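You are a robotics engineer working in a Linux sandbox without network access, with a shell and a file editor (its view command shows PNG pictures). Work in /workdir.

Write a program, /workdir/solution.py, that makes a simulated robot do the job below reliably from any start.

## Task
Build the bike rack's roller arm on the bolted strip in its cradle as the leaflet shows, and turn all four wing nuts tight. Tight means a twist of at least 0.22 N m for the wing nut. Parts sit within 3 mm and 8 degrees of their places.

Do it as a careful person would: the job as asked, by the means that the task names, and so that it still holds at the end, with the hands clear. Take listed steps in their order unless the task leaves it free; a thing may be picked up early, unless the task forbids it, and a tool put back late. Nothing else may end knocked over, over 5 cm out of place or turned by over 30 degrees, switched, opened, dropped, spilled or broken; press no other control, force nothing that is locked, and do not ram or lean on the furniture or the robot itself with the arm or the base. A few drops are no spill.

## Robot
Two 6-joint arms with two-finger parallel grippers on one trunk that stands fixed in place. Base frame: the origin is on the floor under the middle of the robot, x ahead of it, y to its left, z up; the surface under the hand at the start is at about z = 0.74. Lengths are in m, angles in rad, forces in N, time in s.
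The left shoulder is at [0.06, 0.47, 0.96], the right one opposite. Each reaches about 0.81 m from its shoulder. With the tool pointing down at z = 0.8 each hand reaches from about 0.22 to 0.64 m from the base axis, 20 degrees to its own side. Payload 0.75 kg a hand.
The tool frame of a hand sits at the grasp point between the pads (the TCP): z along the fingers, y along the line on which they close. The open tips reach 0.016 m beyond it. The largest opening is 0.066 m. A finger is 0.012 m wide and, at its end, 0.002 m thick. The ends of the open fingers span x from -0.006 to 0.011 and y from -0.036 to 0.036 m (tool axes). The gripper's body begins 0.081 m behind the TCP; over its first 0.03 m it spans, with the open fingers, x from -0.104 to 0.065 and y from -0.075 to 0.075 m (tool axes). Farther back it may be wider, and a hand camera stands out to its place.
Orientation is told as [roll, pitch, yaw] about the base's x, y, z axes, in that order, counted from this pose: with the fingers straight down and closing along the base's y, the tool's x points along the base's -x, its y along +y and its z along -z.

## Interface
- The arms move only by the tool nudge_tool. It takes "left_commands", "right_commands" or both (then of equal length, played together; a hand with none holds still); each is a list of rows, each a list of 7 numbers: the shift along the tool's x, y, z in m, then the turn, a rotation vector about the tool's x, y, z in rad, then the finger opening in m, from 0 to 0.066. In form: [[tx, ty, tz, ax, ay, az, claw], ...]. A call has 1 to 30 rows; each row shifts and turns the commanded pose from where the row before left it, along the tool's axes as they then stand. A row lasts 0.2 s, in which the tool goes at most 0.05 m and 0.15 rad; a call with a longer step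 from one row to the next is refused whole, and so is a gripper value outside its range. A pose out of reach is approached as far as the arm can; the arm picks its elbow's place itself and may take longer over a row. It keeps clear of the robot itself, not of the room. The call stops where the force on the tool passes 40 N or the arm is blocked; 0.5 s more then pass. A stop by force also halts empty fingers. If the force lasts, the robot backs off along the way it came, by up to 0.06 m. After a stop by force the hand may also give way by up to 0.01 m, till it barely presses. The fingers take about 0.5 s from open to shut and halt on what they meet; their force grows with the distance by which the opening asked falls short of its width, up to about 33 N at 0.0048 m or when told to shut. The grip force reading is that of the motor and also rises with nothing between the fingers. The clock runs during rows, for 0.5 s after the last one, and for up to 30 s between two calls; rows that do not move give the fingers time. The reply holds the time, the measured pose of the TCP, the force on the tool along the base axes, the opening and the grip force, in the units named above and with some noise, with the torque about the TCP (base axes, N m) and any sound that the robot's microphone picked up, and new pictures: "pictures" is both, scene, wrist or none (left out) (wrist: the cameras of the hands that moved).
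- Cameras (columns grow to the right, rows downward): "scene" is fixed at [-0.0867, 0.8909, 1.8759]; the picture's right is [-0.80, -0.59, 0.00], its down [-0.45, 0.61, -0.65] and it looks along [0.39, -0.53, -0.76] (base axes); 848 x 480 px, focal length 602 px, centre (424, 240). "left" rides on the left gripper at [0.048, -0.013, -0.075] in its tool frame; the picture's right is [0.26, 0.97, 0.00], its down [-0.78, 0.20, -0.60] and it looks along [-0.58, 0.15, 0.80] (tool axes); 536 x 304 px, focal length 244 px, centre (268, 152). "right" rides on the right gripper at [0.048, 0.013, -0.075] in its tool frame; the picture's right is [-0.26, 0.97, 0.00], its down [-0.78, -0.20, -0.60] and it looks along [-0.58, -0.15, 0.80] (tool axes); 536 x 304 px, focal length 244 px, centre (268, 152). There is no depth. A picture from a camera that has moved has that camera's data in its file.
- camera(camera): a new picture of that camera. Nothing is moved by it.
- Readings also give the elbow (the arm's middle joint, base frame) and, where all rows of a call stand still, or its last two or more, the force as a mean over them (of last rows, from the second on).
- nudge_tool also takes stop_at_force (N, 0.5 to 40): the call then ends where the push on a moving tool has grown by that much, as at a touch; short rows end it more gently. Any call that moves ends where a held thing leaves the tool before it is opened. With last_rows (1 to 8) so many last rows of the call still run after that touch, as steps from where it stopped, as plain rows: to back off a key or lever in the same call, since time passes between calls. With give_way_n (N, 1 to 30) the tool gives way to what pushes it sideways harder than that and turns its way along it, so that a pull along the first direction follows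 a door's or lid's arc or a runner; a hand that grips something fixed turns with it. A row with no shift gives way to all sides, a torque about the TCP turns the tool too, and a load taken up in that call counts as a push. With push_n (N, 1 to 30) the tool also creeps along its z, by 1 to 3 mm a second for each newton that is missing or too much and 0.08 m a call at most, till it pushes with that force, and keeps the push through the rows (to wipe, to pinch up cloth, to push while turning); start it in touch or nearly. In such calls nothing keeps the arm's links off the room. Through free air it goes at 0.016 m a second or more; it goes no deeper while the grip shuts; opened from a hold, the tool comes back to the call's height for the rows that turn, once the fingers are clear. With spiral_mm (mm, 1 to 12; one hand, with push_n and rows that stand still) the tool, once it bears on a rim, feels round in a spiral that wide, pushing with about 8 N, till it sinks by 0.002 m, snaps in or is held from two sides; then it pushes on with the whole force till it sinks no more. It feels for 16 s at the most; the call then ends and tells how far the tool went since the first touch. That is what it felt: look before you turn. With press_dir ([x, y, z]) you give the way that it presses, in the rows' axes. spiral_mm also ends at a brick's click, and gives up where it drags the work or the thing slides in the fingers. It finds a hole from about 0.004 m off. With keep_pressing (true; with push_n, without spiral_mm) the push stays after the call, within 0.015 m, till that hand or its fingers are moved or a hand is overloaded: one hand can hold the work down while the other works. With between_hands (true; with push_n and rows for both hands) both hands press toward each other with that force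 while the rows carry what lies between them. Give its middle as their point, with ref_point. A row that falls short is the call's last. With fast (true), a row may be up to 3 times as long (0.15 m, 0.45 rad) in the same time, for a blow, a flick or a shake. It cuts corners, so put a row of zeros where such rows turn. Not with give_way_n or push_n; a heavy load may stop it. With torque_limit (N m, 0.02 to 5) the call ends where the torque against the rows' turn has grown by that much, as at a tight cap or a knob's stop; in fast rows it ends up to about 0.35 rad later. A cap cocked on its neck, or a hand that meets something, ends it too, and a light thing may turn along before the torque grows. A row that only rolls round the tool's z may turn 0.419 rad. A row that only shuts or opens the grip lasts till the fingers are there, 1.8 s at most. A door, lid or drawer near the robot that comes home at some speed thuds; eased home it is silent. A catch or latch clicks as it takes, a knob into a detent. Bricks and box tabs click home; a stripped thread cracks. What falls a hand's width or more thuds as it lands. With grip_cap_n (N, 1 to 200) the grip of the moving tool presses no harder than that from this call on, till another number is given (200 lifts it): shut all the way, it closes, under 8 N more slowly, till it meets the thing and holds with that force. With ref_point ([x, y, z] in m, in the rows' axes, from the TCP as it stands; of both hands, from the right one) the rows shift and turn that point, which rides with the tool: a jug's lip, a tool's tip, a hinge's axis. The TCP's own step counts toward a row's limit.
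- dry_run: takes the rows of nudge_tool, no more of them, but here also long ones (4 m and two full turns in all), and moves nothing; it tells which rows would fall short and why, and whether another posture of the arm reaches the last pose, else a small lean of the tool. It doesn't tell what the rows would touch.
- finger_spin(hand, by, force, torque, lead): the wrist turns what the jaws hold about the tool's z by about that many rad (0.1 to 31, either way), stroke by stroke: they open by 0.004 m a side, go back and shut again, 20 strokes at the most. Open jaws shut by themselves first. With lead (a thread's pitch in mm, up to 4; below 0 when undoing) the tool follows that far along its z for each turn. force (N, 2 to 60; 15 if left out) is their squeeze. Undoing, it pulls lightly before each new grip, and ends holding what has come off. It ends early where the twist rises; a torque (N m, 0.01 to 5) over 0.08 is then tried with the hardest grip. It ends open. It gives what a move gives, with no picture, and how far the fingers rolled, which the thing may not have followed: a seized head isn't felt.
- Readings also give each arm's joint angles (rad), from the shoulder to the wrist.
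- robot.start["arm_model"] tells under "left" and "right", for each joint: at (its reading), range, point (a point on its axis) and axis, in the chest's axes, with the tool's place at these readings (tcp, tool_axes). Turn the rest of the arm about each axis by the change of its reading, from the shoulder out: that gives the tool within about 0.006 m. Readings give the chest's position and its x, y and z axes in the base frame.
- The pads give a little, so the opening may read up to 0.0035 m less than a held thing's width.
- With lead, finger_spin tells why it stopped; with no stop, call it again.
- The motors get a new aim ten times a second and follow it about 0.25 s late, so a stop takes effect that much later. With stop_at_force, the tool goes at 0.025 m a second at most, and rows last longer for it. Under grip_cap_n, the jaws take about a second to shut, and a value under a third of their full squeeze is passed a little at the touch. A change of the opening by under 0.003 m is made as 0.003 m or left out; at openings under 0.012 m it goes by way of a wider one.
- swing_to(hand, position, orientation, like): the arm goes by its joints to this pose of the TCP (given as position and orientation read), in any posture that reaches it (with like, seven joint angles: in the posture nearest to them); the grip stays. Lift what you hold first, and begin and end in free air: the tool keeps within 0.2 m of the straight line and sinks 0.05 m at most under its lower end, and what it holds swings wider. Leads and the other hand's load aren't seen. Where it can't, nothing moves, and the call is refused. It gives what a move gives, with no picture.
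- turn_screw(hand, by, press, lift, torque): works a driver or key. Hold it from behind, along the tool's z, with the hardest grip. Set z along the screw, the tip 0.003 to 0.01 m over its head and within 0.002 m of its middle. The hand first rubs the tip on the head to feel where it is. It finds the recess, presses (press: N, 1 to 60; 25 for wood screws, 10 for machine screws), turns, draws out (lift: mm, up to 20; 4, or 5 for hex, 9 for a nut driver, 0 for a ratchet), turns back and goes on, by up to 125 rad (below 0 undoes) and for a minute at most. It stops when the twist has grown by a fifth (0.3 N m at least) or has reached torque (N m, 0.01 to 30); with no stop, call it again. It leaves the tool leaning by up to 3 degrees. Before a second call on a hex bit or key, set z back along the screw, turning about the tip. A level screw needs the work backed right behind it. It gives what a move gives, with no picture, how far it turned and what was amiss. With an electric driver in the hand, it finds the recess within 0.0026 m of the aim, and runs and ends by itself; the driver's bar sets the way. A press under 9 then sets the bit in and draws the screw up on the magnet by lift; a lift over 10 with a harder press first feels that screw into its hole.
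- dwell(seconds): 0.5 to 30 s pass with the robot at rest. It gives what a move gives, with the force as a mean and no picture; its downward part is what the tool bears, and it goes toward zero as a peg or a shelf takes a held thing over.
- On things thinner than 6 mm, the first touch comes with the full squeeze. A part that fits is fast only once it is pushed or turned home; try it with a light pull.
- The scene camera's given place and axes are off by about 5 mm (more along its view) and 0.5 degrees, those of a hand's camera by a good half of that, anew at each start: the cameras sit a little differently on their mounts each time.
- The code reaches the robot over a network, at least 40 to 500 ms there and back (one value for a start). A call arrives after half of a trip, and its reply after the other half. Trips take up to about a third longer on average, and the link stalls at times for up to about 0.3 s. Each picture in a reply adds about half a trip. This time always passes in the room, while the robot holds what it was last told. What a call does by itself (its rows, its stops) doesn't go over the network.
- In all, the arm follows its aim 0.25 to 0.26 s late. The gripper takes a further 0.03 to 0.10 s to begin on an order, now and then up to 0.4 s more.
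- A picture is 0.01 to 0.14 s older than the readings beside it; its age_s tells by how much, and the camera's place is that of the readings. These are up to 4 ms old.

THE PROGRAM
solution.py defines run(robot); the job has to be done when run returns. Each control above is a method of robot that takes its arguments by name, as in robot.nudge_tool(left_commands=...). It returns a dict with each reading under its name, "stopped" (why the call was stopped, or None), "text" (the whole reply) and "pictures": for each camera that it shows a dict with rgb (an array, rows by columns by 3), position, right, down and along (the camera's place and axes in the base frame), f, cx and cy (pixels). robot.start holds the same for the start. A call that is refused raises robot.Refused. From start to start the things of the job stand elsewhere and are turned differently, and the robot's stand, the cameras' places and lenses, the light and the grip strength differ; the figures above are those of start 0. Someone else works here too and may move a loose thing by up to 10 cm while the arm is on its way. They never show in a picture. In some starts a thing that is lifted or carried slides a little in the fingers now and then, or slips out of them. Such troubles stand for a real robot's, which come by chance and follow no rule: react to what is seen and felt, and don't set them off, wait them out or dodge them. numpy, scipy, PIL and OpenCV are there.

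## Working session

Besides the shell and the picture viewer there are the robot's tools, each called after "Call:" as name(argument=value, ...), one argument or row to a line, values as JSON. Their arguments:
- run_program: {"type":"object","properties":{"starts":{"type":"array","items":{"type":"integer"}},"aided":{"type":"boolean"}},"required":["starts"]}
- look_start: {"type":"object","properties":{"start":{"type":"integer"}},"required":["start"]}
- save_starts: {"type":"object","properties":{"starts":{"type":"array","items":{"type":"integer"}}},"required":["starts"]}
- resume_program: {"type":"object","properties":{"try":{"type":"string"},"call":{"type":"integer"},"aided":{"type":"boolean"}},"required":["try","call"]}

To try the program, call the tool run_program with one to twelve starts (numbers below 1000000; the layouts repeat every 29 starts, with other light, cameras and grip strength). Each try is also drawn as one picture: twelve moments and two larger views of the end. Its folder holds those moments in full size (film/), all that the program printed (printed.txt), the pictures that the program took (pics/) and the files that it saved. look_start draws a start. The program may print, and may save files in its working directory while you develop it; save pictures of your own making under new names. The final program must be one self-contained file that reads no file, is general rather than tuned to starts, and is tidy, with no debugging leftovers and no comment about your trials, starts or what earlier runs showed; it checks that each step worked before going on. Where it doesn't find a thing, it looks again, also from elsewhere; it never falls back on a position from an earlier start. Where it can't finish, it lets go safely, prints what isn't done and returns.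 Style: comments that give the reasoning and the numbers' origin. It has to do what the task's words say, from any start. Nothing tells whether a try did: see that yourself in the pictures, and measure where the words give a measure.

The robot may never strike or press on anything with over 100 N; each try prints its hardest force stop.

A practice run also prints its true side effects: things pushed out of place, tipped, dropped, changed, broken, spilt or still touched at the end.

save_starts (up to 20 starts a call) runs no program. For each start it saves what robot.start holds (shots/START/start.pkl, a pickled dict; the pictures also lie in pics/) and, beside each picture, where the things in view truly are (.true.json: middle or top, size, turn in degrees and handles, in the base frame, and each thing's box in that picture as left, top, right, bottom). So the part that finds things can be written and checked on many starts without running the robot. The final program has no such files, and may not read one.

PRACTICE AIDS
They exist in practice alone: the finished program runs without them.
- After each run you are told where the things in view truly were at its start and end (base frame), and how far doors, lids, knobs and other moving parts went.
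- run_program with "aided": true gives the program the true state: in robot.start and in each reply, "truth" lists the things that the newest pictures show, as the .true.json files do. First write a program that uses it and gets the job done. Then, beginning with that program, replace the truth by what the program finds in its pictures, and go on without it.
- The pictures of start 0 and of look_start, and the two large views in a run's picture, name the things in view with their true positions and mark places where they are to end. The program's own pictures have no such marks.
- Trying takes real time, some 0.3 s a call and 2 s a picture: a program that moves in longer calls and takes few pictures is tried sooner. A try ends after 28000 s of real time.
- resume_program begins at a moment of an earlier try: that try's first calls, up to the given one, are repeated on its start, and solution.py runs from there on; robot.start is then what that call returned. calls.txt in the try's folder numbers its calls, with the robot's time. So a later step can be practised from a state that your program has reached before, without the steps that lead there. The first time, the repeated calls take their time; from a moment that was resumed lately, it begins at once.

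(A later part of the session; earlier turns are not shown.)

```bash
cd /workdir; ls; ls runs/045_start140 runs/045_start140/pics | head -150; cat runs/045_start140/printed.txt; tail -60 runs/045_start140/calls.txt | cut -c1-220
```

```text
__pycache__
b.sh
bak
cache
d.py
dev.py
exp
final.sh
mem.py
mont.py
off.py
par.sh
pics
prof.py
replay.py
runs
shots
solution.py
src
start0
sub.py
t10.py
t100.py
t101.py
t102.py
t103.py
t104.py
t105.py
t106.py
t107.py
t108.py
t109.py
t11.py
t110.py
t111.py
t112.py
t113.py
t114.py
t115.py
t116.py
t117.py
t118.py
t119.py
t12.py
t120.py
t121.py
t122.py
t13.py
t14.py
t15.py
t16.py
t17.py
t18.py
t19.py
t20.py
t21.py
t22.py
t23.py
t24.py
t25.py
t26.py
t27.py
t28.py
t29.py
t30.py
t31.py
t32.py
t33.py
t34.py
t35.py
t36.py
t37.py
t38.py
t39.py
t40.py
t41.py
t42.py
t43.py
t44.py
t45.py
t46.py
t47.py
t48.py
t49.py
t50.py
t51.py
t52.py
t53.py
t54.py
t55.py
t56.py
t57.py
t58.py
t59.py
t60.py
t61.py
t62.py
t63.py
t64.py
t65.py
t66.py
t67.py
t68.py
t69.py
t70.py
t71.py
t72.py
t73.py
t74.py
t75.py
t76.py
t77.py
t78.py
t79.py
t8.py
t80.py
t81.py
t82.py
t83.py
t84.py
t85.py
t86.py
t87.py
t88.py
t89.py
t9.py
t90.py
t91.py
t92.py
t93.py
t94.py
t95.py
t96.py
t97.py
t98.py
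t99.py
wrap.py
runs/045_start140:
calls.txt
film
film.png
pics
printed.txt
solution.py

runs/045_start140/pics:
000_left.json
000_left.png
000_right.json
000_right.png
000_scene.json
000_scene.png
005_left.json
005_left.png
007_left.json
007_left.png
010_left.json
010_left.png
013_left.json
013_left.png
015_left.json
015_left.png
018_left.json
018_left.png
022_right.json
022_right.png
024_right.json
024_right.png
027_right.json
027_right.png
029_right.json
029_right.png
032_right.json
032_right.png
035_right.json
035_right.png
039_left.json
039_left.png
041_left.json
041_left.png
044_left.json
044_left.png
046_left.json
046_left.png
049_left.json
049_left.png
052_left.json
052_left.png
054_left.json
054_left.png
057_left.json
057_left.png
059_left.json
059_left.png
063_right.json
063_right.png
065_right.json
065_right.png
068_right.json
068_right.png
071_right.json
071_right.png
073_right.json
073_right.png
076_right.json
076_right.png
078_right.json
078_right.png
081_right.json
081_right.png
083_right.json
083_right.png
090_left.json
090_left.png
1008_right.json
1008_right.png
1012_right.json
1012_right.png
1022_right.json
1022_right.png
102_left.json
102_left.png
1030_right.json
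1030_right.png
1036_left.json
1036_left.png
1055_left.json
1055_left.png
1058_left.json
1058_left.png
1061_left.json
1061_left.png
1064_left.json
1064_left.png
1070_right.json
1070_right.png
1076_right.json
1076_right.png
1088_right.json
1088_right.png
108_left.json
108_left.png
1096_right.json
1096_right.png
1101_right.json
1101_right.png
1112_right.json
1112_right.png
111_left.json
111_left.png
1121_right.json
1121_right.png
1127_right.json
1127_right.png
1138_right.json
1138_right.png
1146_right.json
1146_right.png
1151_right.json
1151_right.png
1162_right.json
1162_right.png
1170_right.json
1170_right.png
1176_right.json
1176_right.png
1191_right.json
1191_right.png
1199_right.json
1199_right.png
1205_right.json
1205_right.png
1218_right.json
1218_right.png
1223_right.json
1223_right.png
1227_right.json
1227_right.png
1232_right.json
1232_right.png
1238_left.json
1238_left.png
123_left.json
123_left.png
1240_left.json
1240_left.png
1249_left.json
Trying again: a move was stopped: stopped in row 9 (left hand): the held thing left the tool; the commanded pose is now the measured one.
Giving up: no wing nut could be brought onto bolt 3. Not done: wing nut tight on bolt 3, last check of the wing nuts.
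1759 3036.9 s nudge_tool
1760 3037.9 s nudge_tool
1761 3039.6 s nudge_tool
1762 3040.5 s nudge_tool
1763 3041.5 s nudge_tool
1764 3042.8 s nudge_tool
1765 3043.8 s nudge_tool
1766 3044.7 s nudge_tool
1767 3046.0 s nudge_tool
1768 3046.9 s nudge_tool
1769 3047.9 s nudge_tool
1770 3049.1 s nudge_tool
1771 3050.1 s nudge_tool
1772 3051.0 s nudge_tool
1773 3072.0 s nudge_tool
1774 3073.0 s nudge_tool
1775 3074.1 s nudge_tool
1776 3075.1 s nudge_tool
1777 3076.0 s nudge_tool
1778 3078.7 s nudge_tool
1779 3079.6 s nudge_tool
1780 3080.6 s nudge_tool
1781 3083.3 s nudge_tool
1782 3084.3 s nudge_tool
1783 3085.2 s nudge_tool
1784 3087.7 s nudge_tool
1785 3088.7 s nudge_tool
1786 3091.4 s nudge_tool
1787 3092.3 s nudge_tool
1788 3093.3 s nudge_tool
1789 3095.9 s nudge_tool
1790 3096.9 s nudge_tool
1791 3097.8 s nudge_tool
1792 3100.5 s nudge_tool
1793 3101.5 s nudge_tool
1794 3102.5 s nudge_tool
1795 3110.7 s nudge_tool
1796 3111.6 s nudge_tool
1797 3115.4 s nudge_tool
1798 3116.3 s nudge_tool
1799 3117.3 s nudge_tool
1800 3120.0 s nudge_tool
1801 3120.9 s nudge_tool
1802 3121.9 s nudge_tool
1803 3127.6 s nudge_tool
1804 3128.6 s nudge_tool
1805 3129.5 s nudge_tool
1806 3131.0 s nudge_tool
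1807 3131.9 s nudge_tool
1808 3132.8 s nudge_tool
1809 3135.6 s nudge_tool
1810 3136.6 s nudge_tool
1811 3137.5 s nudge_tool
1812 3141.6 s nudge_tool
1813 3142.6 s nudge_tool
1814 3143.6 s nudge_tool
1815 3149.9 s nudge_tool
1816 3153.9 s nudge_tool
1817 3154.8 s nudge_tool
1818 3156.0 s nudge_tool
```

```bash
cd /workdir; cat src/12_strip.py; cat runs/045_start145/printed.txt
```

```text
# ---------------------------------------------------------------- the top strip

STRIP_OPENING = STRIP[0] + 0.018


def strip_end(strip, index):
    return strip @ Pose((0, BOLT_Y[index], 0))


def strip_grasp(world, arm, index, places, limit):
    """The best hold on one end of the top strip at all these places, and on the bolts: its cost, and the tool's pose in
    that end's axes. The fingers close across the width, near the hole. They may lean along the strip; leaning across
    it, they hold it by two edges, which friction allows."""
    inward, along, across, flip = lattice((-0.014, 0.004, 0.024, 0.045, 0.07, 0.1), np.radians(np.arange(-50, 51, 10)),
                                          np.radians(np.arange(-15, 16, 5)), (-1, 1)).T
    turned = about(1, across) @ about(0, along) @ about(2, flip * np.pi / 2) @ TOOL_DOWN
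    grasps = Pose(np.outer(inward, (0, -arm.sign, 0)) - apply(turned, [PAD_X, 0, 0.008]), turned)
    lying = [strip_end(place, index) @ grasps for place in places]
    built = world.bolt(index).shifted((BUILT_TOP - STRIP[2] / 2 - BOLT_TOP) * UP) @ grasps
    # The camera should look steeply down at the hole, and have it well inside its picture.
    camera = grasps @ arm.mount
    hole = camera.inv().p
    cost = (np.maximum(reach_cost(arm, lying[0], 0.01), reach_cost(arm, lying[-1], 0.14)) + reach_cost(arm, built, 0.05)
            + 0.5 * along ** 2 + 12 * across ** 2 + 6 * np.abs(inward - 0.01)
            + np.where(arm.room(backed(lying[0], APPROACH)) > 0, 0, NO_WAY)
            + 3 * np.maximum(angle_between(camera.p, UP) - 0.5, 0)
            + 5 * np.maximum(np.abs(hole[:, 1] / hole[:, 2]) - 0.45, 0))
    best = (limit, None)
    for k in np.argsort(cost):
        if cost[k] >= best[0]:
            break
        gap = 0.01
        for poses in (lying[-1][k].shifted(np.arange(0, 0.15, 0.02)[:, None] * UP),
                      backed(lying[0][k], [0.02, APPROACH]),
                      lying[0][k].toward(lying[-1][k], np.linspace(0, 1, 6)),
                      built[k].shifted(np.arange(0, 0.05, 0.02)[:, None] * UP)):
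            if gap > 0.003:
                gap = min(gap, world.clearance(arm, poses, STRIP_OPENING, but=[world.top_strip]).min())
        if gap > 0.003 and cost[k] + 150 * (0.01 - gap) < best[0]:
            best = (cost[k] + 150 * (0.01 - gap), grasps[k])
    return best if best[1] else (NO_WAY, None)


def plan_strip(world):
    """For both hands in their order: the arm, its end and its grasp; and the place at which the second hand takes hold.
    Where the strip lies far out and to one side, the nearer hand first slides it over its rest toward the other."""
    here, best = world.top_strip.pose, (NO_WAY, None, None)
    first, second = sorted(zip(world.arms, STRIP_ENDS),
                           key=lambda own: norm(own[0].shoulder - strip_end(here, own[1]).p))
    skin = STRIP_SHAPE.solids[0].skin(0.008)
    # The rest's blocks are 0.135 m from its middle and 0.044 m wide, so they still carry the strip after these moves.
    places, askew = [(0, here)], turn_vector(here.R)[2]
    places += [(0.5 + 3 * far, here.shifted([-0.005, -first[0].sign * far, 0]).turned(-share * askew * UP))
               for far in (0, 0.03, 0.06, 0.09, 0.12) for share in (0, 1)]
    obstacles = world.bodies([world.top_strip, world.rest])
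    for cost, place in places:
        if place is not here and min(body.gap(place.out(skin), 0.01).min() for body in obstacles) < 0.004:
            continue
        far, far_grasp = strip_grasp(world, *second, [place], best[0] - cost - 0.2)
        if far_grasp:
            near, near_grasp = strip_grasp(world, *first, [here, place], best[0] - cost - far)
            if near_grasp:
                best = (cost + far + near, [(*first, near_grasp), (*second, far_grasp)], place)
    if best[1] is None:
        raise Trouble("the hands can't reach both ends of the top strip")
    dbg("strip plan", cost=best[0], was=here, now=best[2], turned=[np.r_[1e3 * g.p[1], np.degrees(Rotation.from_matrix(g.R @ TOOL_DOWN).as_euler("zxy"))] for _, _, g in best[1]])
    return best[1:]


class StripFitter(Fitter):
    """The top strip goes over all four bolts at once, so it takes both hands."""

    def __init__(self, world):
        super().__init__(world)
        self.way_back = {}      # for each hand, the poses through which it has lifted the strip

    def take_end(self, arm, index, grasp):
        """Closes a hand on its end of the top strip."""
        world, hands = self.world, Hands(arm)
        end = Part(STRIP_ENDS[index], strip_end(world.top_strip.pose, index))
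        hands.grip(OPEN)
        world.go(arm, backed(end.pose @ grasp, APPROACH))
        fit = Fit(end, [look(arm)], [slide(0.005), slide(0.001, [UP]), twist(0.015)], sum(world.stacks, []))
        dbg("strip end", share=fit.share, count=fit.count, was=end.pose, now=fit.pose)
        if fit.share < 0.4:
            raise Trouble("the top strip is not where it was")
        tool = fit.pose @ grasp
        hands.grip(STRIP_OPENING)
        hands.creep([tool], tool.z)
        hands.grip(0)
        dbg("closed", width=arm.width, off=tool.into(arm.pose.p))
        if not -0.005 < arm.width - STRIP[0] < 0.004:
            raise Trouble(f"the fingers closed to {arm.width:.4f} m on the top strip")
        arm.held = Part(end.kind, arm.pose.inv() @ fit.pose)

    def take_strip(self):
        world = self.world
        self.way_back = {}
        holds, place = plan_strip(world)
        for arm, index, grasp in holds:
            self.take_end(arm, index, grasp)
            if place is not world.top_strip.pose:
                Hands(arm).line([strip_end(place, index).shifted(0.002 * UP) @ grasp], 0.008)
                world.top_strip.pose = place
        hands = Hands(*world.arms)
        # The arms reach higher the nearer they come, so the last 20 mm are gained on the way to the bolts.
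        level = (BOLT_TIP + STRIP[2] / 2 - place.p[2]) * UP
        shifts = np.array([0 * UP, 0.015 * UP, level,
                           level + 0.02 * UP + (world.bolted.pose.p - place.p) * [0.4, 0, 0]])
        self.way_back = {arm: arm.pose.shifted(shifts) for arm in world.arms}
        for k in (1, 2, 3):
            hands.line([way[k] for way in self.way_back.values()], 0.008 if k == 1 else 0.015)

    def release_strip(self, arms):
        """Opens these hands and lifts them clear."""
        for arm in arms:
            arm.held = None
        Hands(*arms).grip(STRIP_OPENING)
        for arm in arms:
            self.rise(arm, max(arm.pose.p[2] + 0.02, self.world.top_strip.pose.p[2] + 0.04))
            Hands(arm).grip(OPEN)

    def lay_back(self):
        """After trouble, puts the top strip back on its rest with the hands that still have it."""
        world = self.world
        ways = {arm: way for arm, way in self.way_back.items() if arm.holds()}
        for arm in world.arms:
            if arm not in ways:
                self.release_strip([arm])
        if ways:
            hands, ways = Hands(*ways), list(ways.values())
            away = norm((hands.poses[0].p - ways[0].p[0])[:2]) > 0.02
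            if away:
                hands.line([Pose((*pose.p[:2], way.p[3, 2]), pose.R) for pose, way in zip(hands.poses, ways)], 0.008)
            for k in (3, 2, 1) if away else (1,):
                hands.line([way[k] for way in ways], 0.015)
            hands.lower(0.017)
            self.release_strip(hands.arms)

    def set_strip(self):
        """Takes the top strip from its rest and lowers it over the bolts."""
        world, hands = self.world, Hands(*self.world.arms)
        for attempt in range(5):
            try:
                if attempt:
                    self.lay_back()
                    world.top_strip.pose = self.find_strip(world.top_strip.pose, world.bolted.pose)[0]
                if self.cradle_lost:
                    self.find_cradle()
                self.take_strip()
                bolts, depth = self.thread(hands, list(STRIP_ENDS),
                                           [world.bolted.pose.R @ arm.held.pose.R.T for arm in world.arms])
                short = hands.lower(BOLT_TIP - depth - BUILT_TOP + STRIP[2])
                dbg("lowered", off=short)
                if short.max() > 0.008:
                    raise Trouble("the top strip jams on the bolts")
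                break
            except Trouble as trouble:
                print(f"Trying again: {trouble}.")
                dbg("trouble", str(trouble))
        else:
            raise Trouble("the top strip could not be set on the bolts")
        world.top_strip.pose = world.bolted.pose.shifted((BUILT_TOP - STRIP[2] / 2) * UP)
        world.strip_on = True
        self.release_strip(world.arms)
        for arm, index, bolt in zip(world.arms, STRIP_ENDS, bolts):
            self.check_strip(arm, index, bolt)

    def check_strip(self, arm, index, bolt):
        """The top strip is down if its end shows at the right height, with the bolt standing out of it."""
        def is_down(view):
            fit = self.fit_site(index, view, bolt, 0.002)
            dbg("strip down", share=fit.share, was=bolt, now=fit.pose)
            return fit.share > 0.35 and fit.pose.p[2] < bolt.p[2] + 0.0045

        sights = [(bolt.p, facing * arm.sign, 0.15) for facing in (0, -1.2)]
        if not is_down(look(arm)) and not any(map(is_down, self.tour(arm, sights, 0.15))):
            raise Trouble("the top strip does not lie on the spacers")
Trying again: the top strip is not where it was.
Trying again: the hands can't reach both ends of the top strip.
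Trying again: the hands can't reach both ends of the top strip.
Trying again: the hands can't reach both ends of the top strip.
Trying again: the hands can't reach both ends of the top strip.
Giving up: the top strip could not be set on the bolts. Not done: top strip on the bolts, wing nut tight on bolt 1, wing nut tight on bolt 4, wing nut tight on bolt 2, wing nut tight on bolt 3, last check of the wing nuts.
```

```bash
cd /workdir; ls runs/045_start145/pics/*.png | sed 's/.*\///' | sort -n | tail -40 | tr '\n' ' '; echo; tail -5 runs/045_start145/calls.txt; cat mont.py; cat src/10_find.py
```

```text
384_right.png 390_right.png 396_right.png 409_right.png 412_right.png 415_right.png 423_right.png 430_left.png 442_left.png 446_left.png 451_left.png 454_left.png 458_left.png 461_left.png 471_left.png 476_left.png 486_left.png 489_left.png 492_left.png 498_right.png 501_right.png 504_right.png 516_left.png 519_left.png 522_left.png 527_right.png 530_right.png 533_right.png 545_left.png 548_left.png 551_left.png 556_right.png 559_right.png 562_right.png 574_left.png 577_left.png 581_left.png 586_right.png 589_right.png 592_right.png 
542 859.4 s nudge_tool
543 860.2 s nudge_tool
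544 861.4 s nudge_tool
545 865.0 s nudge_tool
546 865.8 s nudge_tool
import sys
from PIL import Image, ImageDraw
def mont(files,out,cols=2,scale=1.0,rot=False,crop=None):
    ims=[Image.open(f).convert('RGB') for f in files]
    if crop: ims=[i.crop(crop) for i in ims]
    if rot: ims=[i.rotate(180) for i in ims]
    ims=[i.resize((int(i.width*scale),int(i.height*scale)),Image.BICUBIC) for i in ims]
    w=max(i.width for i in ims);h=max(i.height for i in ims)
    M=Image.new('RGB',(w*cols,h*((len(ims)+cols-1)//cols)))
    for k,(i,f) in enumerate(zip(ims,files)):
        ImageDraw.Draw(i).text((2,2),f.split('/')[-1],fill=(0,255,0))
        M.paste(i,((k%cols)*w,(k//cols)*h))
    M.save(out)
if __name__=='__main__':
    import argparse
    a=argparse.ArgumentParser();a.add_argument('files',nargs='+');a.add_argument('-c',type=int,default=2);a.add_argument('-s',type=float,default=1);a.add_argument('-r',action='store_true');a.add_argument('-o',default='pics/v.png');a.add_argument('--crop',type=int,nargs=4)
    a=a.parse_args();mont(a.files,a.o,a.c,a.s,a.r,a.crop)


# ---------------------------------------------------------------- finding things

def evidence(view, kind):
    """How much each pixel looks like this kind of part. The limits are those of the parts' tints against the
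    table's in many pictures: nylon and steel are grey, plywood is striped, the roller yellower, the pulley red."""
    if kind is PULLEY:
        return ramp(-view.green, 0.1, 0.25)
    if kind is ROLLER:
        return ramp(view.green, 0.003, 0.022) * ramp(-view.blue, -0.3, -0.18)
    texture = blur(norm(np.dstack(np.gradient(np.log(blur(view.rgb, 0.5).mean(2) + 6)))), 1.5)
    busy = ramp(texture / np.percentile(texture[view.free > 0], 30), 1.9, 4.8)
    if kind is WASHER:
        return ramp(view.light, 0.1, 0.35) * ramp(view.blue, 0.38, 0.5) * ramp(-view.blue, -0.85, -0.75)
    if kind is NUT:
        grey = ramp(view.blue, 0.2, 0.4) * ramp(-view.blue, -0.85, -0.74)
        return np.maximum(busy, ramp(view.light, 0.1, 0.35)) * grey
    return busy * ramp(-view.blue, -0.5, -0.38) * ramp(view.green, -0.08, -0.04)


def interior(kind):
    """Points that fill a part, short of its faces."""
    points = np.random.default_rng(0).uniform(-1, 1, (6000, 3)) * np.abs(kind.shape.corners).max(0)
    return points[np.min([solid.gap(points) for solid in kind.shape.solids], 0) < -0.0008][:60]


INTERIORS = {kind: interior(kind) for kind in GRASPS}
# The cradle's lettering is white, like a washer or a nut.
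LETTERING = [(x, y, 0.76) for x in (-0.037, -0.021) for y in (0.032, 0.107)]
SURE_NUT = 0.64         # a bare bolt with a loose nut against it scores up to 0.6


def nut_score(fit, views):
    """How surely a fit on the top strip shows a nut: mostly 0.65 to 0.9 for a nut, and under 0.5 for the bare bolt."""
    inside = fit.pose.out(INTERIORS[NUT])
    return fit.share + 0.3 * np.mean([sample(evidence(view, NUT).astype(np.float32), view.project(inside)).mean()
                                      for view in views])


def end_in_hole(view, nut):
    """How plainly (up to 1) a bolt's end shows in the hole of a nut with this pose. On the thread's start, that is
    a steel disc of 3.1 mm radius, 1 to 3 mm down, with a dark gap round it. None if the view is too flat to tell."""
    mouth, ring = nut @ Pose(NUT_MOUTH), heading(np.arange(32) * np.pi / 16)
    eye, steps = mouth.into(view.camera.p), np.linspace(-0.0012, 0.0012, 9)
    if angle_between(eye, UP) > 0.9:
        return None
    middles = np.array([(x, y, z) for x in steps for y in steps for z in (-0.003, -0.0015) if np.hypot(x, y) < 0.00121])
    rings = middles[:, None] + np.multiply.outer([0.0025, 0.0037], ring)[:, None]
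    seen = (norm((rings - rings[..., 2:] / eye[2] * eye)[..., :2]) < 0.0042).all(0)
    (disc, gap), top = (np.log(sample(view.smooth, view.project(mouth.out(points))) + 0.03)
                        for points in (rings, 0.006 * ring))
    plain = (np.clip((disc - gap).mean(-1) / 0.3, -1, 1) * seen).sum(1) / np.maximum(seen.sum(1), 10)
    best = plain.argmax()
    disc, gap = (seen[best] @ colours[best] / max(seen[best].sum(), 1) - np.median(top, 0) for colours in (disc, gap))
    # Wood that shows through an empty hole is redder than the nut's own top, and the wall round it is no darker.
    return plain[best] * (disc[0] - disc[2] < 0.08 and gap.mean() < 0)


def usual_turns(kind):
    """The axes with which a part is mostly met."""
    if kind is NUT:
        # Upright or on its head; on a wing's edge; on the side of its hub and one wing;
        # on its hub and both wing tips, also over an edge.
        return [yaw @ about(1, tilt) for yaw in YAWS[:6] for tilt in (0, np.pi)] + [
            yaw @ about(1, tilt) @ about(2, roll) for yaw in YAWS
            for tilt, roll in ((0.8, np.pi / 2), (np.pi / 2, -0.33), (np.pi / 2, 0.33), (2.04, 0), (2.4, 0))]
    # On its end; on its side or rim; leaning on a peg or on an edge.
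    leaning = [yaw @ about(1, 0.35) for yaw in YAWS[::2] if kind in (SHORT, PULLEY, WASHER)]
    return [YAWS[0]] + [yaw @ about(0, np.pi / 2) for yaw in YAWS[:6]] + leaning


# Against a peg or across an edge, a nut may lie in any way.
ODD_TURNS = [yaw @ about(1, tilt) @ about(2, roll)
             for tilt in (0.45, 0.95, 1.5, 2.1, 2.7) for roll in (-0.8, 0, 0.8, np.pi / 2) for yaw in YAWS]


class Search:
    """Finds loose parts in some views: first by their colours, where all views agree, then by their edges.
    It covers the table and the boards or, with `raised`, the shelves."""

    def __init__(self, world, views, raised=False):
        self.world, self.views, self.raised = world, views, raised
        self.evidence = {}      # by view and kind, made as it is needed
        fixed = [body for body in world.bodies() if body not in world.boards + world.loose]
        self.work = [world.top_strip, world.bolted] + sum(world.stacks, [])
        self.open, self.unlike = {}, dict.fromkeys(views, 1)
        for view in views:
            covered = np.any([view.covers(body) for body in fixed], 0)
            # The boards' own edges and pegs would pass for parts.
            plates, pegs = (np.any([view.outline(board.pose.out(solid.corners)) for board in world.boards
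                                    for solid in board.shape.solids[which]], 0) for which in (slice(1), slice(1, None)))
            doubtful = (grown(plates, 3) & grown(~plates, 3)) | grown(pegs, 1)
            self.open[view] = view.free * ~grown(covered, 3) * np.where(doubtful, 0.1, 1).astype(np.float32)
            for shelf, solid in world.shelves() if raised else ():
                self.open_shelf(view, shelf, solid, fixed)
            self.open[view] = packed(self.open[view] * ~view.outline(world.cradle.pose.out(LETTERING)))

    def open_shelf(self, view, shelf, solid, fixed):
        """Adds the bare top of a shelf to what a view shows. There, only what differs from the shelf counts."""
        corners = shelf.pose.out(solid.corners)
        top = corners[:, 2].max()
        face = view.outline(corners[corners[:, 2] > corners[:, 2].mean()]) & (view.free > 0)
        points = view.at_height(np.argwhere(face)[:, ::-1], top + 0.001)
        face[face] = ~np.any([body.hides(view.camera.p, points) for body in fixed], 0)
        face = ~grown(~face, 3)
        self.open[view][face] = 1
        tints = np.dstack([2 * view.blue, view.light])
        own = blur(tints * face[..., None], 30) / (blur(face, 30)[..., None] + 1e-6)
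        self.unlike[view] = np.where(face, ramp(blur(norm(tints - own), 1), 0.15, 0.4), self.unlike[view])

    def agreement(self, kind, points, views):
        """The mean evidence for points; near views count most, and what few views see counts less."""
        total = weights = 0
        for view in views:
            if (view, kind) not in self.evidence:
                self.evidence[view, kind] = packed(evidence(view, kind) * self.unlike[view])
            uv = view.project(points)
            weight = sample(self.open[view], uv) * np.minimum((0.33 / norm(points - view.camera.p)) ** 3, 1.5)
            total, weights = total + weight * sample(self.evidence[view, kind], uv), weights + weight
        return total / (weights + 0.15)

    def spots(self, kind, middle, reach):
        """Places that may hold such a part, the likeliest first."""
        step = 0.004
        cells = np.dstack(np.meshgrid(*[np.arange(-r, r, step) for r in reach], 0.0, indexing="ij")) + [*middle[:2], 0]
        floor = self.world.floor(cells + UP) if self.raised else (TABLE + BOARD_TOP) / 2
        cells[..., 2] = floor + (0.0085 if kind is NUT else 0.0125 if kind.length < 0.02 else 0.0175)
        score = self.agreement(kind, cells, self.views) * (self.world.on_shelf(cells) if self.raised else 1)
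        score = blur(score, 0.2 * kind.width / step)
        # The table begins 0.25 m in front of the cradle; what lies on the floor beyond it is of no account.
        score[self.world.cradle.pose.into(cells)[..., 0] < -0.235] = 0
        peaks = (score > 0.2) & (score >= cv2.dilate(score, np.ones((7, 7), np.uint8)))
        return cells[peaks][np.argsort(-score[peaks])]

    def nearest(self, point, count=5):
        """The nearest views that show a place well or, failing two of those, at all."""
        shown = {view: sample(self.open[view], view.project(point + 0.01 * CORNERS)).mean() for view in self.views}
        least = 0.5 if sum(share > 0.5 for share in shown.values()) > 1 else 0.2
        return sorted((view for view in self.views if shown[view] > least),
                      key=lambda view: norm(view.camera.p - point))[:count]

    def judge(self, kind, fit, views):
        """From 0 to 1: edges along the contour, the right colour inside, and resting on something."""
        colour = self.agreement(kind, fit.pose.out(INTERIORS[kind]), views).mean()
        skin = fit.pose.out(kind.skin)
        under = (skin[:, 2] - self.world.floor(skin)).min()
        resting_well = 1 - 0.5 * ramp(-under, 0.002, 0.008) - 0.5 * ramp(under, 0.009, 0.02)
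        return fit.share * ramp(colour, 0.15, 0.65) ** 0.5 * resting_well

    def best_of(self, kind, poses, views, others, tilt):
        """The part that best explains the views, from these first guesses; `tilt` tells how unsure they are."""
        steps = np.linspace(-1, 1, 9) * 0.45 * kind.shape.radius
        shifts = np.array([[x, y, 0] for x in steps for y in steps])
        starts = []
        for pose in poses:
            fill = self.agreement(kind, pose.out(INTERIORS[kind][:40]) + shifts[:, None], views).mean(1)
            # Standing up is the commonest pose, and the one that shows the least of a nut.
            starts.append((fill.max() + 0.2 * (pose.z[2] > 0.99), pose.shifted(shifts[fill.argmax()])))
        starts.sort(key=lambda start: -start[0])
        # What is mostly hidden would fit too easily.
        whole = min(len(kind.shape.contour(poses[0].into(views[0].camera.p))), 160)
        score = lambda fit: self.judge(kind, fit, views) * min(fit.count / (0.8 * whole), 1)
        unsure = [slide(0.004), slide(0.017 * tilt, [UP]), twist(0.16), twist(tilt, np.eye(3)[:2])]
        fits = [Fit(Part(kind, pose), views, unsure, others, 1000, 1) for _, pose in starts[:30 if kind is NUT else 7]]
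        fits = [Fit(Part(kind, fit.pose), views, [0.6 * way for way in unsure], others, 500, 2)
                for fit in sorted(fits, key=score)[-4:]]
        best = max(fits, key=score)
        part = Part(kind, best.pose)
        part.score, part.views = score(best), views
        return part

    def part_at(self, kind, spot, others):
        """The part of this kind that best explains the views round a spot."""
        views, foot = self.nearest(spot), np.r_[spot[:2], self.world.floor(spot)]
        if not views:
            return None
        others = [other for other in [*others, *self.work]
                  if any(other.hides(view.camera.p, spot + 0.04 * CORNERS).any() for view in views)
                  or norm(other.pose.p - spot) < 0.1]
        poses = [resting(kind, foot, turned) for turned in usual_turns(kind)]
        poses += [poses[0].shifted(COLLAR * UP)] * (kind in (WASHER, PULLEY))           # on a peg's collar
        part = self.best_of(kind, poses, views, others, 0.12)
        if kind is NUT and 0.2 < part.score < 0.5 and not self.raised:
            poses = [resting(kind, foot * [1, 1, 0] + (TABLE + 0.003) * UP, turned) for turned in ODD_TURNS]
            odd = self.best_of(kind, poses, views, others, 0.2)
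            part = odd if odd.score > part.score + 0.08 else part
        return part

    def parts(self, wanted, middle, reach, known=()):
        """Up to the wanted number of each kind. Those that are easiest to tell come first;
        each then hides what is behind it."""
        found = []
        for kinds in ((PULLEY,), (WASHER,), (ROLLER, LONG, SHORT), (NUT,)):
            taken, rivals, self.evidence = list(known) + found, [], {}
            for kind in filter(wanted.get, kinds):
                spots = [spot for spot in self.spots(kind, middle, reach)
                         if all(part.gap(spot[None], 1)[0] > 0.003 for part in taken)]
                rivals += [self.part_at(kind, spot, taken) for spot in spots[:2 * wanted[kind] + 4]]
            for part in sorted(filter(None, rivals), key=lambda part: -part.score):
                inside = part.pose.out(INTERIORS[part.kind])
                apart = all((other.gap(inside, 1) < 0).mean() < 0.1 and norm(other.pose.p - part.pose.p) > 0.015
                            for other in list(known) + found)
                if part.score > 0.3 and apart and sum(other.kind is part.kind for other in found) < wanted[part.kind]:
                    found.append(part)
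        return found


def find_leaflet(world, views):
    """The leaflet's stand, from its white face against the table in front of it and beside it."""
    white = [blur(ramp(view.light, 0.1, 0.35) * ramp(view.blue, 0.3, 0.45), 2) for view in views]
    face = [[0.52 * h, y, TABLE + h] for h in (0.012, 0.05, 0.1) for y in np.linspace(-0.2, 0.2, 7)]
    ground = [[-0.012, y, TABLE] for y in np.linspace(-0.2, 0.2, 7)]
    ground += [[0.52 * h, y, TABLE + h] for h in (0.012, 0.05, 0.1) for y in (-0.225, 0.225)]

    def contrast(places):
        points = Pose(places * [1, 1, 0], about(2, places[:, 2])).out(face + ground)
        total = weights = 0
        for view, image in zip(views, white):
            uv = view.project(points)
            total, weights = total + sample(image * view.free, uv), weights + sample(view.free, uv)
        mean = total / (weights + 0.3)
        return mean[:, :len(face)].mean(1) - mean[:, len(face):].mean(1)

    place = world.bench.places[CRADLE] + [0.25, 0, 0]
    for span in ([0.15, 0.4, 0.45], [0.03, 0.05, 0.1]):
        places = place + lattice(*[np.linspace(-s, s, 17) for s in span])
        score = contrast(places)
        place = places[score.argmax()]
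    if score.max() < 0.25:
        raise Trouble("the leaflet is not to be seen")
    return Body(LEAFLET_SHAPE, Pose(place * [1, 1, 0], about(2, place[2])))


def look_pose(arm, target, facing, distance, tilt, lowest=0.925):
    """A tool pose that shows a point clear of the fingers, which is 19 degrees from the middle of the picture.
    The tool leans outward as far as its reach needs; unless told otherwise, it stays above the bolts."""
    ray = arm.mount.R @ unit([0, -0.336, 1])
    outward = np.cross(unit((target - arm.shoulder) * [1, 1, 0]), UP)
    for lean in np.arange(0, 0.7, 0.05):
        tool = turn(lean * outward) @ about(2, facing) @ about(1, -tilt) @ TOOL_DOWN
        pose = Pose(target - tool @ (distance * ray + arm.mount.p), tool)
        if arm.room(pose) > 0.02 and pose.p[2] > lowest:
            return pose
    return None


# Viewpoints of the left arm (the right one's are mirrored): x, y, and the hand's facing and tilt. While nothing is
# known, they are the tool's places, higher than the leaflet; their many wrist poses tell the wrist's offsets apart.
FIRST_LOOKS = ((0.3, 0.22, 0, 0), (0.42, 0.22, 0, 0), (0.46, 0.42, 0, 0.2),
               (0.33, 0.48, -0.9, 0), (0.45, 0.45, -1.57, 0), (0.4, 0.2, 1.2, 0))
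# The closer looks aim at points of a peg board and of one half of the cradle, counted from the cradle's middle.
CLOSER_LOOKS = ((-0.165, 0.39, 0, 0), (-0.025, 0.39, 0, 0), (0.115, 0.39, 0, 0),
                (0.05, 0.48, -1.5, 0), (-0.05, 0.27, -1.5, 0), (-0.1, 0.36, 1.0, 0.2),
                (0.02, 0.22, 0, -0.15), (0.03, 0.16, -0.8, 0.1), (0.02, 0.03, -0.4, 0.2))


def survey(arms, offset):
    """Calibrates both arms on the fixtures, and gives the world with the views that were taken of it.
    `offset` shifts all viewpoints sideways."""
    bench, views = Bench(arms), []

    def visit(arm, poses):
        taken = []
        for pose in filter(None, poses):
            arm.swing(pose.shifted([0, offset * arm.sign, 0]))
            taken.append(look(arm))
        arm.swing(parking(arm))
        return taken

    for arm in arms:
        arm.error = np.zeros(len(ERROR_SIZE))
        arm.swing(parking(arm))
    for arm in arms:
        own = visit(arm, [Pose((x, arm.sign * y, 1.05), about(2, arm.sign * facing) @ about(1, -tilt) @ TOOL_DOWN)
                          for x, y, facing, tilt in FIRST_LOOKS])
        bench.mounts[arm] = fit_mount(arm, own)
        bench.rough_wrist(arm, own)
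        views += own
    bench.locate(views)
    bench.adjust(views, (10, 6, 3, 2))
    for arm in arms:
        middle = np.r_[bench.places[CRADLE, :2], 0.755]
        views += visit(arm, [look_pose(arm, middle + (x, arm.sign * y, 0), arm.sign * facing, 0.29, tilt)
                             for x, y, facing, tilt in CLOSER_LOOKS])
    bench.adjust(views, (5, 3, 2))
    # The long edges have brought both arms into one frame.
    # Only now can the strips' ends be trusted, one seen by each arm.
    bench.locate(views)
    bench.ends = True
    if not any(bench.adjust(views, (10, 6, 3, 2)) > 0.8 and bench.ends_fit(views) for _ in range(3)):
        raise Trouble("the pictures do not agree on where the fixtures are")
    world = World(arms, bench)
    world.others.append(find_leaflet(world, views))
    return world, views
```

```bash
cd /workdir; cat off.py; cat src/08_world.py
```

```text
# offline harness: rebuilds arms and views from a log
import pickle,glob,time
for f in sorted(glob.glob('/workdir/src/*.py')): exec(compile(open(f).read(),f,'exec'))
from dev import tile
np.set_printoptions(precision=4,suppress=True,linewidth=190)
class Fake: pass
def replay(d):
    L=pickle.load(open(d+'/log.pkl','rb')); r=Fake(); r.start=L[0][2]
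    arms=[Arm(r,s) for s in('left','right')]; V=[]; T={}
    for i,(n,kw,rep) in enumerate(L):
        if 'left_position' in rep:
            for a in arms: a.read(rep)
        for t in rep.get('truth',[]): T[(t['name'],tuple(t['centre']))]=t
        for a in arms:
            if i and a.side in rep.get('pictures',{}):
                v=View(a,rep['pictures'][a.side]); v.call=i; v.truth=rep.get('truth'); V.append(v)
    return L,arms,V,list(T.values())
def wire(im,v,P,col=(255,0,255),s=1,closed=True):
    if (v.camera.into(P)[:,2]<.01).any(): return
    cv2.polylines(im,[np.round(((v.project(P)+.5)*s-.5)*16).astype(np.int32)],closed,col,1,cv2.LINE_AA,4)
def dots(im,uv,col=(255,0,255),s=1):
    for u in uv: cv2.circle(im,tuple(np.round((u+.5)*s-.5).astype(int)),0,col,-1)
def load(d,state):
    """views of a resumed run, with the calibration of an earlier one"""
    S=pickle.load(open(state+'/state.pkl','rb')); L=pickle.load(open(d+'/log.pkl','rb'))
    r=Fake(); r.start=pickle.load(open('/workdir/shots/%d/start.pkl'%(int(state.split('_start')[1])),'rb'))
    arms=[Arm(r,s) for s in('left','right')]; V=[]
    for a,e in zip(arms,S['errors']): a.error=e
    for i,(n,kw,rep) in enumerate(L):
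        if 'left_position' in rep:
            for a in arms: a.read(rep)
        for a in arms:
            if i and a.side in rep.get('pictures',{}):
                v=View(a,rep['pictures'][a.side]); v.call=i; v.truth=rep.get('truth'); V.append(v)
    B=Bench(arms); B.ends=True; B.places=S['places']; B.bleed=S['bleed']
    return arms,B,Pose(*S['G']),V
def show(v,bodies,at,half=40,s=4,cols=((255,0,255),(0,255,0),(0,255,255))):
    c=np.round(v.project(at)).astype(int); M=np.float32([[s,0,-(c[0]-half)*s+(s-1)/2],[0,s,-(c[1]-half)*s+(s-1)/2]])
    im=cv2.warpAffine(np.ascontiguousarray(v.rgb),M,(2*half*s,2*half*s),flags=cv2.INTER_CUBIC)
    for k,b in enumerate(bodies):
        uv=v.project(b.pose.out(b.shape.points[b.shape.contour(b.pose.into(v.camera.p))]))
        for u in uv[sample(v.free,uv)>.5]: cv2.circle(im,tuple(np.round(M@[*u,1]).astype(int)),1 if s>3 else 0,cols[k%len(cols)],-1)
    return np.ascontiguousarray(im[::-1,::-1])
def mm(v): return np.round(np.array(v)*1e3,1)
KINDS={'nylon washer':WASHER,'rack roller':ROLLER,'short spacer':SHORT,'long spacer':LONG,'rope pulley':PULLEY,'wing nut':NUT}
def survey_dir(s): return glob.glob('/workdir/runs/01[789]_start%d'%s)[0]
def cal(s,pics=True):
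    """calibrated survey of layout s: arms, bench, views, truth (centres in my frame)"""
    d=survey_dir(s); S=pickle.load(open(d+'/state.pkl','rb')); c='/workdir/cache/%d.pkl'%s
    import os
    if not os.path.exists(c):
        L,arms,V,T=replay(d); B=Bench(arms); B.ends=True; B.places=S['places']; B.bleed=S['bleed']
        for a,e in zip(arms,S['errors']): a.error=e
        for v in V: v.update()
        B.adjust(V,(3,2),arms=False,moved=())
        for a in arms: a.robot=None; a.reply=None
        G=Pose(*S['G'])
        for t in T: t['true']=t['centre']; t['centre']=G.out(t['centre'])
        os.makedirs('/workdir/cache',exist_ok=True)
        pickle.dump(dict(T=T,views=[(v.arm.side,v.width,v.q,v.play,v.rgb,v.f,v.centre) for v in V],start={k:v for k,v in L[0][2].items()}),open(c,'wb'))
    C=pickle.load(open(c,'rb')); r=Fake(); r.start=C['start']; arms=[Arm(r,x) for x in('left','right')]
    for a,e in zip(arms,S['errors']): a.error=e; a.q=a.motors_for(Pose((0.27,0.47*a.sign,1.05),TOOL_DOWN))
    B=Bench(arms); B.ends=True; B.places=S['places']; B.bleed=S['bleed']; V=[]
    for side,w,q,play,rgb,f,c in C['views'] if pics else ():
        a=arms[side=='right']; cam=a.forward(q)@a.mount; a.width=w
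        v=View(a,dict(position=cam.p,along=cam.z,down=cam.R[:,1],rgb=rgb,f=f,cx=c[0]+.5,cy=c[1]+.5)); v.play=play; v.update(); V.append(v)
    return arms,B,V,C['T']
exec(open('/workdir/exp/common.py').read().replace('def mm','def _mm'))
def dbg(*a,**k): pass
class Run:
    """a logged run: .at(call) sets the arms' readings; .view(call); .world(call)"""
    def __init__(s,name):
        s.d=sorted(glob.glob('/workdir/runs/%s*'%name))[0]; s.L=pickle.load(open(s.d+'/log.pkl','rb')); s.D,s.S=pickle.load(open(s.d+'/dbg.pkl','rb'))
        r=Fake(); r.start=s.L[0][2]
        if 'left' not in r.start.get('pictures',{}) or 'arm_model' not in r.start: r.start=pickle.load(open(sorted(glob.glob('/workdir/runs/*_start%s/log.pkl'%s.d.split('_start')[1]))[0],'rb'))[0][2]
        s.arms=[Arm(r,x) for x in('left','right')]
        if s.S: s.world(s.S[0][0])
    def world(s,call): s.W=world_of([st for c,_,st in s.S if c<=call][-1],s.arms); s.at(call); return s.W
    def at(s,c):
        for a in s.arms: a.read(s.L[c][2])
        return [a for a in s.arms if a.side+'_commands' in s.L[c][1]]
    def view(s,c,side=None):
        s.at(c); P=s.L[c][2]['pictures']; side=side or [k for k in P if k!='scene'][0]; v=View(s.arms[side=='right'],P[side]); v.truth=s.L[c][2].get('truth'); v.call=c; return v
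    def get(s,tag,lo=0,hi=1e9): return [(c,a,{n:unplain(v) for n,v in k.items()}) for c,t,a,k in s.D if t==tag and lo<=c<=hi]
    def trace(s,lo,hi,ref):
        for c in range(lo,hi+1):
            for a in s.at(c): print(c,a.side[0],mm(a.pose.p-ref),'F',a.force,'T',a.torque,'w',mm(a.width),len(s.L[c][1][a.side+'_commands']),s.L[c][2]['stopped'] or '')
def unplain(v):
    if isinstance(v,(tuple,list)) and len(v)==3 and isinstance(v[0],str) and v[0]=='pose': return Pose(v[1],v[2])
    return [unplain(x) for x in v] if isinstance(v,list) else v


# ---------------------------------------------------------------- the world and moves through it

def hand_skin():
    """Points all over one finger (shut, on the +y side) and over the rest of the left hand, in the tool's axes."""
    blade, knuckle = (Solid(hull) for hull in finger_hulls(0)[:2])
    fine, coarse = blade.skin(0.0035), blade.skin(0.008)
    finger = np.vstack([fine[fine[:, 2] > -0.008], coarse[coarse[:, 2] <= -0.008], knuckle.skin(0.011)])
    rail = box((-0.026, 0.026), (-0.075, 0.075), (-0.1, -0.079))
    bracket = box((-0.106, -0.028), (-0.024, 0.024), (-0.135, -0.095))
    camera = box((0.026, 0.065), (-0.025, -0.001), (-0.095, -0.068))
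    body = np.vstack([solid.skin(0.011) for solid in (rail, bracket, camera)]
                     + [prism(0.042, -0.23, -0.11, 12).skin(0.025)])
    return finger, body


FINGER_SKIN, PALM_SKIN = hand_skin()
SAFE_HEIGHT = 0.915         # above this, nothing but the leaflet is in the way


def hand_points(arm, opening, held=None):
    """The hand's points, and the margin for each: none at the fingertips, 7 mm where the model is rough."""
    finger = FINGER_SKIN + [0, opening / 2, 0]
    points = np.vstack([finger, finger * [1, -1, 1], PALM_SKIN * [1, arm.sign, 1]])
    margin = np.interp(points[:, 2], [-0.08, -0.04, 0.005], [0.007, 0.004, 0.0])
    if held is None:
        return points, margin
    return np.vstack([points, held.pose.out(held.kind.skin)]), np.r_[margin, np.zeros(len(held.kind.skin))]


@functools.cache
def fingers_shape(width):
    return Shape([Solid(hull) for hull in finger_hulls(width)], spacing=1)


def backed(pose, distance):
    """A tool pose drawn back along its fingers."""
    return pose.shifted(-np.asarray(distance)[..., None] * pose.z)


def parking(arm):
    """Out of the other arm's way, near its own shoulder."""
    return Pose((0.25, 0.45 * arm.sign, 1.05), TOOL_DOWN)


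class World:
    """What is known to stand where."""

    def __init__(self, arms, bench):
        self.arms, self.bench = arms, bench
        self.bolted = Body(BOLTED_SHAPE, bench.frame(CRADLE))
        self.cradle = Body(CRADLE_SHAPE, bench.frame(CRADLE))
        self.rest = Body(REST_SHAPE, bench.frame(SPARE))
        self.top_strip = Body(STRIP_SHAPE, bench.frame(SPARE).shifted([0, 0, 0.7685]))
        self.boards = [Body(shape, bench.frame(board)) for shape, board in zip(BOARD_SHAPES, (LEFT_BOARD, RIGHT_BOARD))]
        self.others = [Body(STAND_SHAPE, Pose())]
        self.loose = []
        self.stacks = [[] for _ in BOLT_Y]
        self.strip_on = False

    def bodies(self, but=()):
        found = [self.bolted, self.cradle, self.rest, self.top_strip]
        found += self.boards + self.others + self.loose + sum(self.stacks, [])
        return [body for body in found if body not in but]

    def bolt(self, index):
        """The pose of a bolt's top."""
        return self.bolted.pose @ Pose((0, BOLT_Y[index], BOLT_TOP))

    def move_cradle(self, shift, yaw, pivot):
        """Notes that the cradle has moved, with all that it carries."""
        for body in [self.bolted, self.cradle] + sum(self.stacks, []) + [self.top_strip] * self.strip_on:
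            body.pose = body.pose.turned(yaw * UP, pivot).shifted(shift * [1, 1, 0])

    def note_bolt(self, index, point):
        """Follows the loose cradle where a bolt is seen farther off than the arms' errors explain.
        A push on an end bolt swings it about its other end."""
        known = self.bolt(index).p
        if norm((point - known)[:2]) > 0.004:
            swing = (known - point)[0] / (2 * BOLT_Y[index]) if index in STRIP_ENDS else 0
            self.move_cradle(point - known, swing, known)

    def seat(self, index, kind):
        """The height at which the next part's underside comes to rest.
        A nut first rests on the thread's start, 7 mm under the tip."""
        return BOLT_TIP - 0.007 if kind is NUT else STRIP_TOP + sum(part.kind.length for part in self.stacks[index])

    def shelves(self):
        """The flat tops that a dropped part may land on, besides the table and the boards:
        each a body and one of its solids."""
        tops = [self.bolted, self.top_strip] + [stack[-1] for stack in self.stacks if stack and not self.strip_on]
        return ([(body, body.shape.solids[0]) for body in tops]
                + [(self.cradle, solid) for solid in self.cradle.shape.solids])

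    def on_shelf(self, points):
        return self.floor(points) > BOARD_TOP + 0.001

    def floor(self, points):
        """The height of the table, board or shelf under points. One that is over 15 mm above a point does not count."""
        height, (x, y) = np.full(points.shape[:-1], TABLE), points.reshape(-1, 3).T[:2]
        low, high = (x.min(initial=9), y.min(initial=9)), (x.max(initial=-9), y.max(initial=-9))
        for body, solid in [(board, board.shape.solids[0]) for board in self.boards] + self.shelves():
            corners = body.pose.out(solid.corners)
            top = corners[:, 2].max()
            if (low < corners.max(0)[:2]).all() and (high > corners.min(0)[:2]).all():
                over = solid.gap(body.pose.into(points * [1, 1, 0] + corners[:, 2].mean() * UP)) < 0
                height = np.maximum(height, top * (over & (points[..., 2] > top - 0.015)))
        return height

    def on_floor(self, tools, opening):
        """Tool poses raised until no fingertip is in the floor under it, and by how much."""
        tips = tools.out([[x, way * (opening / 2 + y), 0.016]
                          for x in (-0.0016, 0.008) for y in (0, 0.0028) for way in (1, -1)])
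        rise = np.maximum((self.floor(tips) - tips[..., 2]).max(-1), 0)
        return tools.shifted(rise[..., None] * UP), rise

    def free_spots(self, room):
        """Points of the table in front of the cradle with this much room round them."""
        points = self.cradle.pose.out([[x, y, TABLE] for x in (-0.11, -0.16) for y in np.arange(-0.3, 0.31, 0.05)])
        return points[np.min([body.gap(points + 0.005 * UP, 0.1) for body in self.bodies()], 0) > room]

    def clearance(self, arm, poses, opening, held=None, but=(), also=(), cap=0.03):
        """For each tool pose, the least distance between the hand (with what it holds) and anything else."""
        points, margin = hand_points(arm, opening, held)
        flat = poses.out(points).reshape(-1, 3)
        gap = np.minimum(flat[:, 2] - TABLE, cap)
        for body in self.bodies(but) + list(also):
            gap = np.minimum(gap, body.gap(flat, cap))
        return (gap.reshape(-1, len(points)) - margin).min(1)

    def is_clear(self, arm, path):
        """Whether a path of motor angles keeps 15 mm from everything, or at least draws away from tight ends."""
        fine = np.vstack([np.linspace(a, b, 3, endpoint=False) for a, b in zip(path[:-1], path[1:])] + [path[-1:]])
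        poses = arm.true_pose(fine)
        gaps = self.clearance(arm, poses, arm.width, arm.held,
                              also=[Body(HAND_BULK, other.pose) for other in self.arms if other is not arm])
        gone = np.r_[0, np.cumsum(norm(np.diff(poses.p, axis=0)))]
        wanted = np.minimum(np.minimum(gaps[0] + 0.2 * gone, gaps[-1] + 0.2 * (gone[-1] - gone)), 0.015)
        return (gaps > wanted - 0.002).all()

    def raised(self, arm, pose, height):
        """The motor angles along the straight way up from a pose, until the whole hand is at this height."""
        rise = max(height - pose.out(hand_points(arm, arm.width, arm.held)[0])[:, 2].min(), 0)
        heights = np.linspace(0, rise, int(rise / 0.025) + 2)
        return np.clip(arm.motors_for(pose.shifted(heights[:, None] * UP)), JOINT_LOW - 0.04, JOINT_HIGH + 0.04)

    def way(self, arm, goal):
        """The legs of the lowest clear way to a pose: directly, or up, across and down."""
        direct = arm.joint_path(arm.q, arm.motors_for(goal))
        if self.is_clear(arm, np.vstack([arm.q, direct])):
            return [direct]
        for height, pull in [(0.81, 0), (0.85, 0)] + [(SAFE_HEIGHT, pull) for pull in np.arange(0, 0.91, 0.15)]:
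            up, down = self.raised(arm, arm.pose, height), self.raised(arm, goal, height)[::-1]
            # Leaning the shoulder back lifts the hand; the bend fades out toward both ends.
            across = np.linspace(up[-1], down[0], len(arm.joint_path(up[-1], down[0])) + 1 + int(20 * pull))
            bend = pull * np.sin(np.linspace(0, np.pi, len(across))) ** 0.7
            across[:, 1] = np.maximum(across[:, 1] - bend, JOINT_LOW[1])
            if self.is_clear(arm, across):
                return [leg[1:] for leg in (up, across, down) if np.abs(leg[-1] - leg[0]).max() > 1e-3]
        raise Trouble("no clear way for the arm")

    def go(self, arm, goal):
        """Takes the tool to a pose. A long leg may end a centimetre off,
        so the last step starts from fresh readings."""
        *legs, last = self.way(arm, goal)
        for leg in filter(len, legs + [last[:-1], last[-1:]]):
            arm.follow(leg)
        dbg("arrived", off=arm.pose.p - goal.p)

    def park(self, arm):
        if norm(arm.pose.p - parking(arm).p) > 0.04:
            self.go(arm, parking(arm))
```

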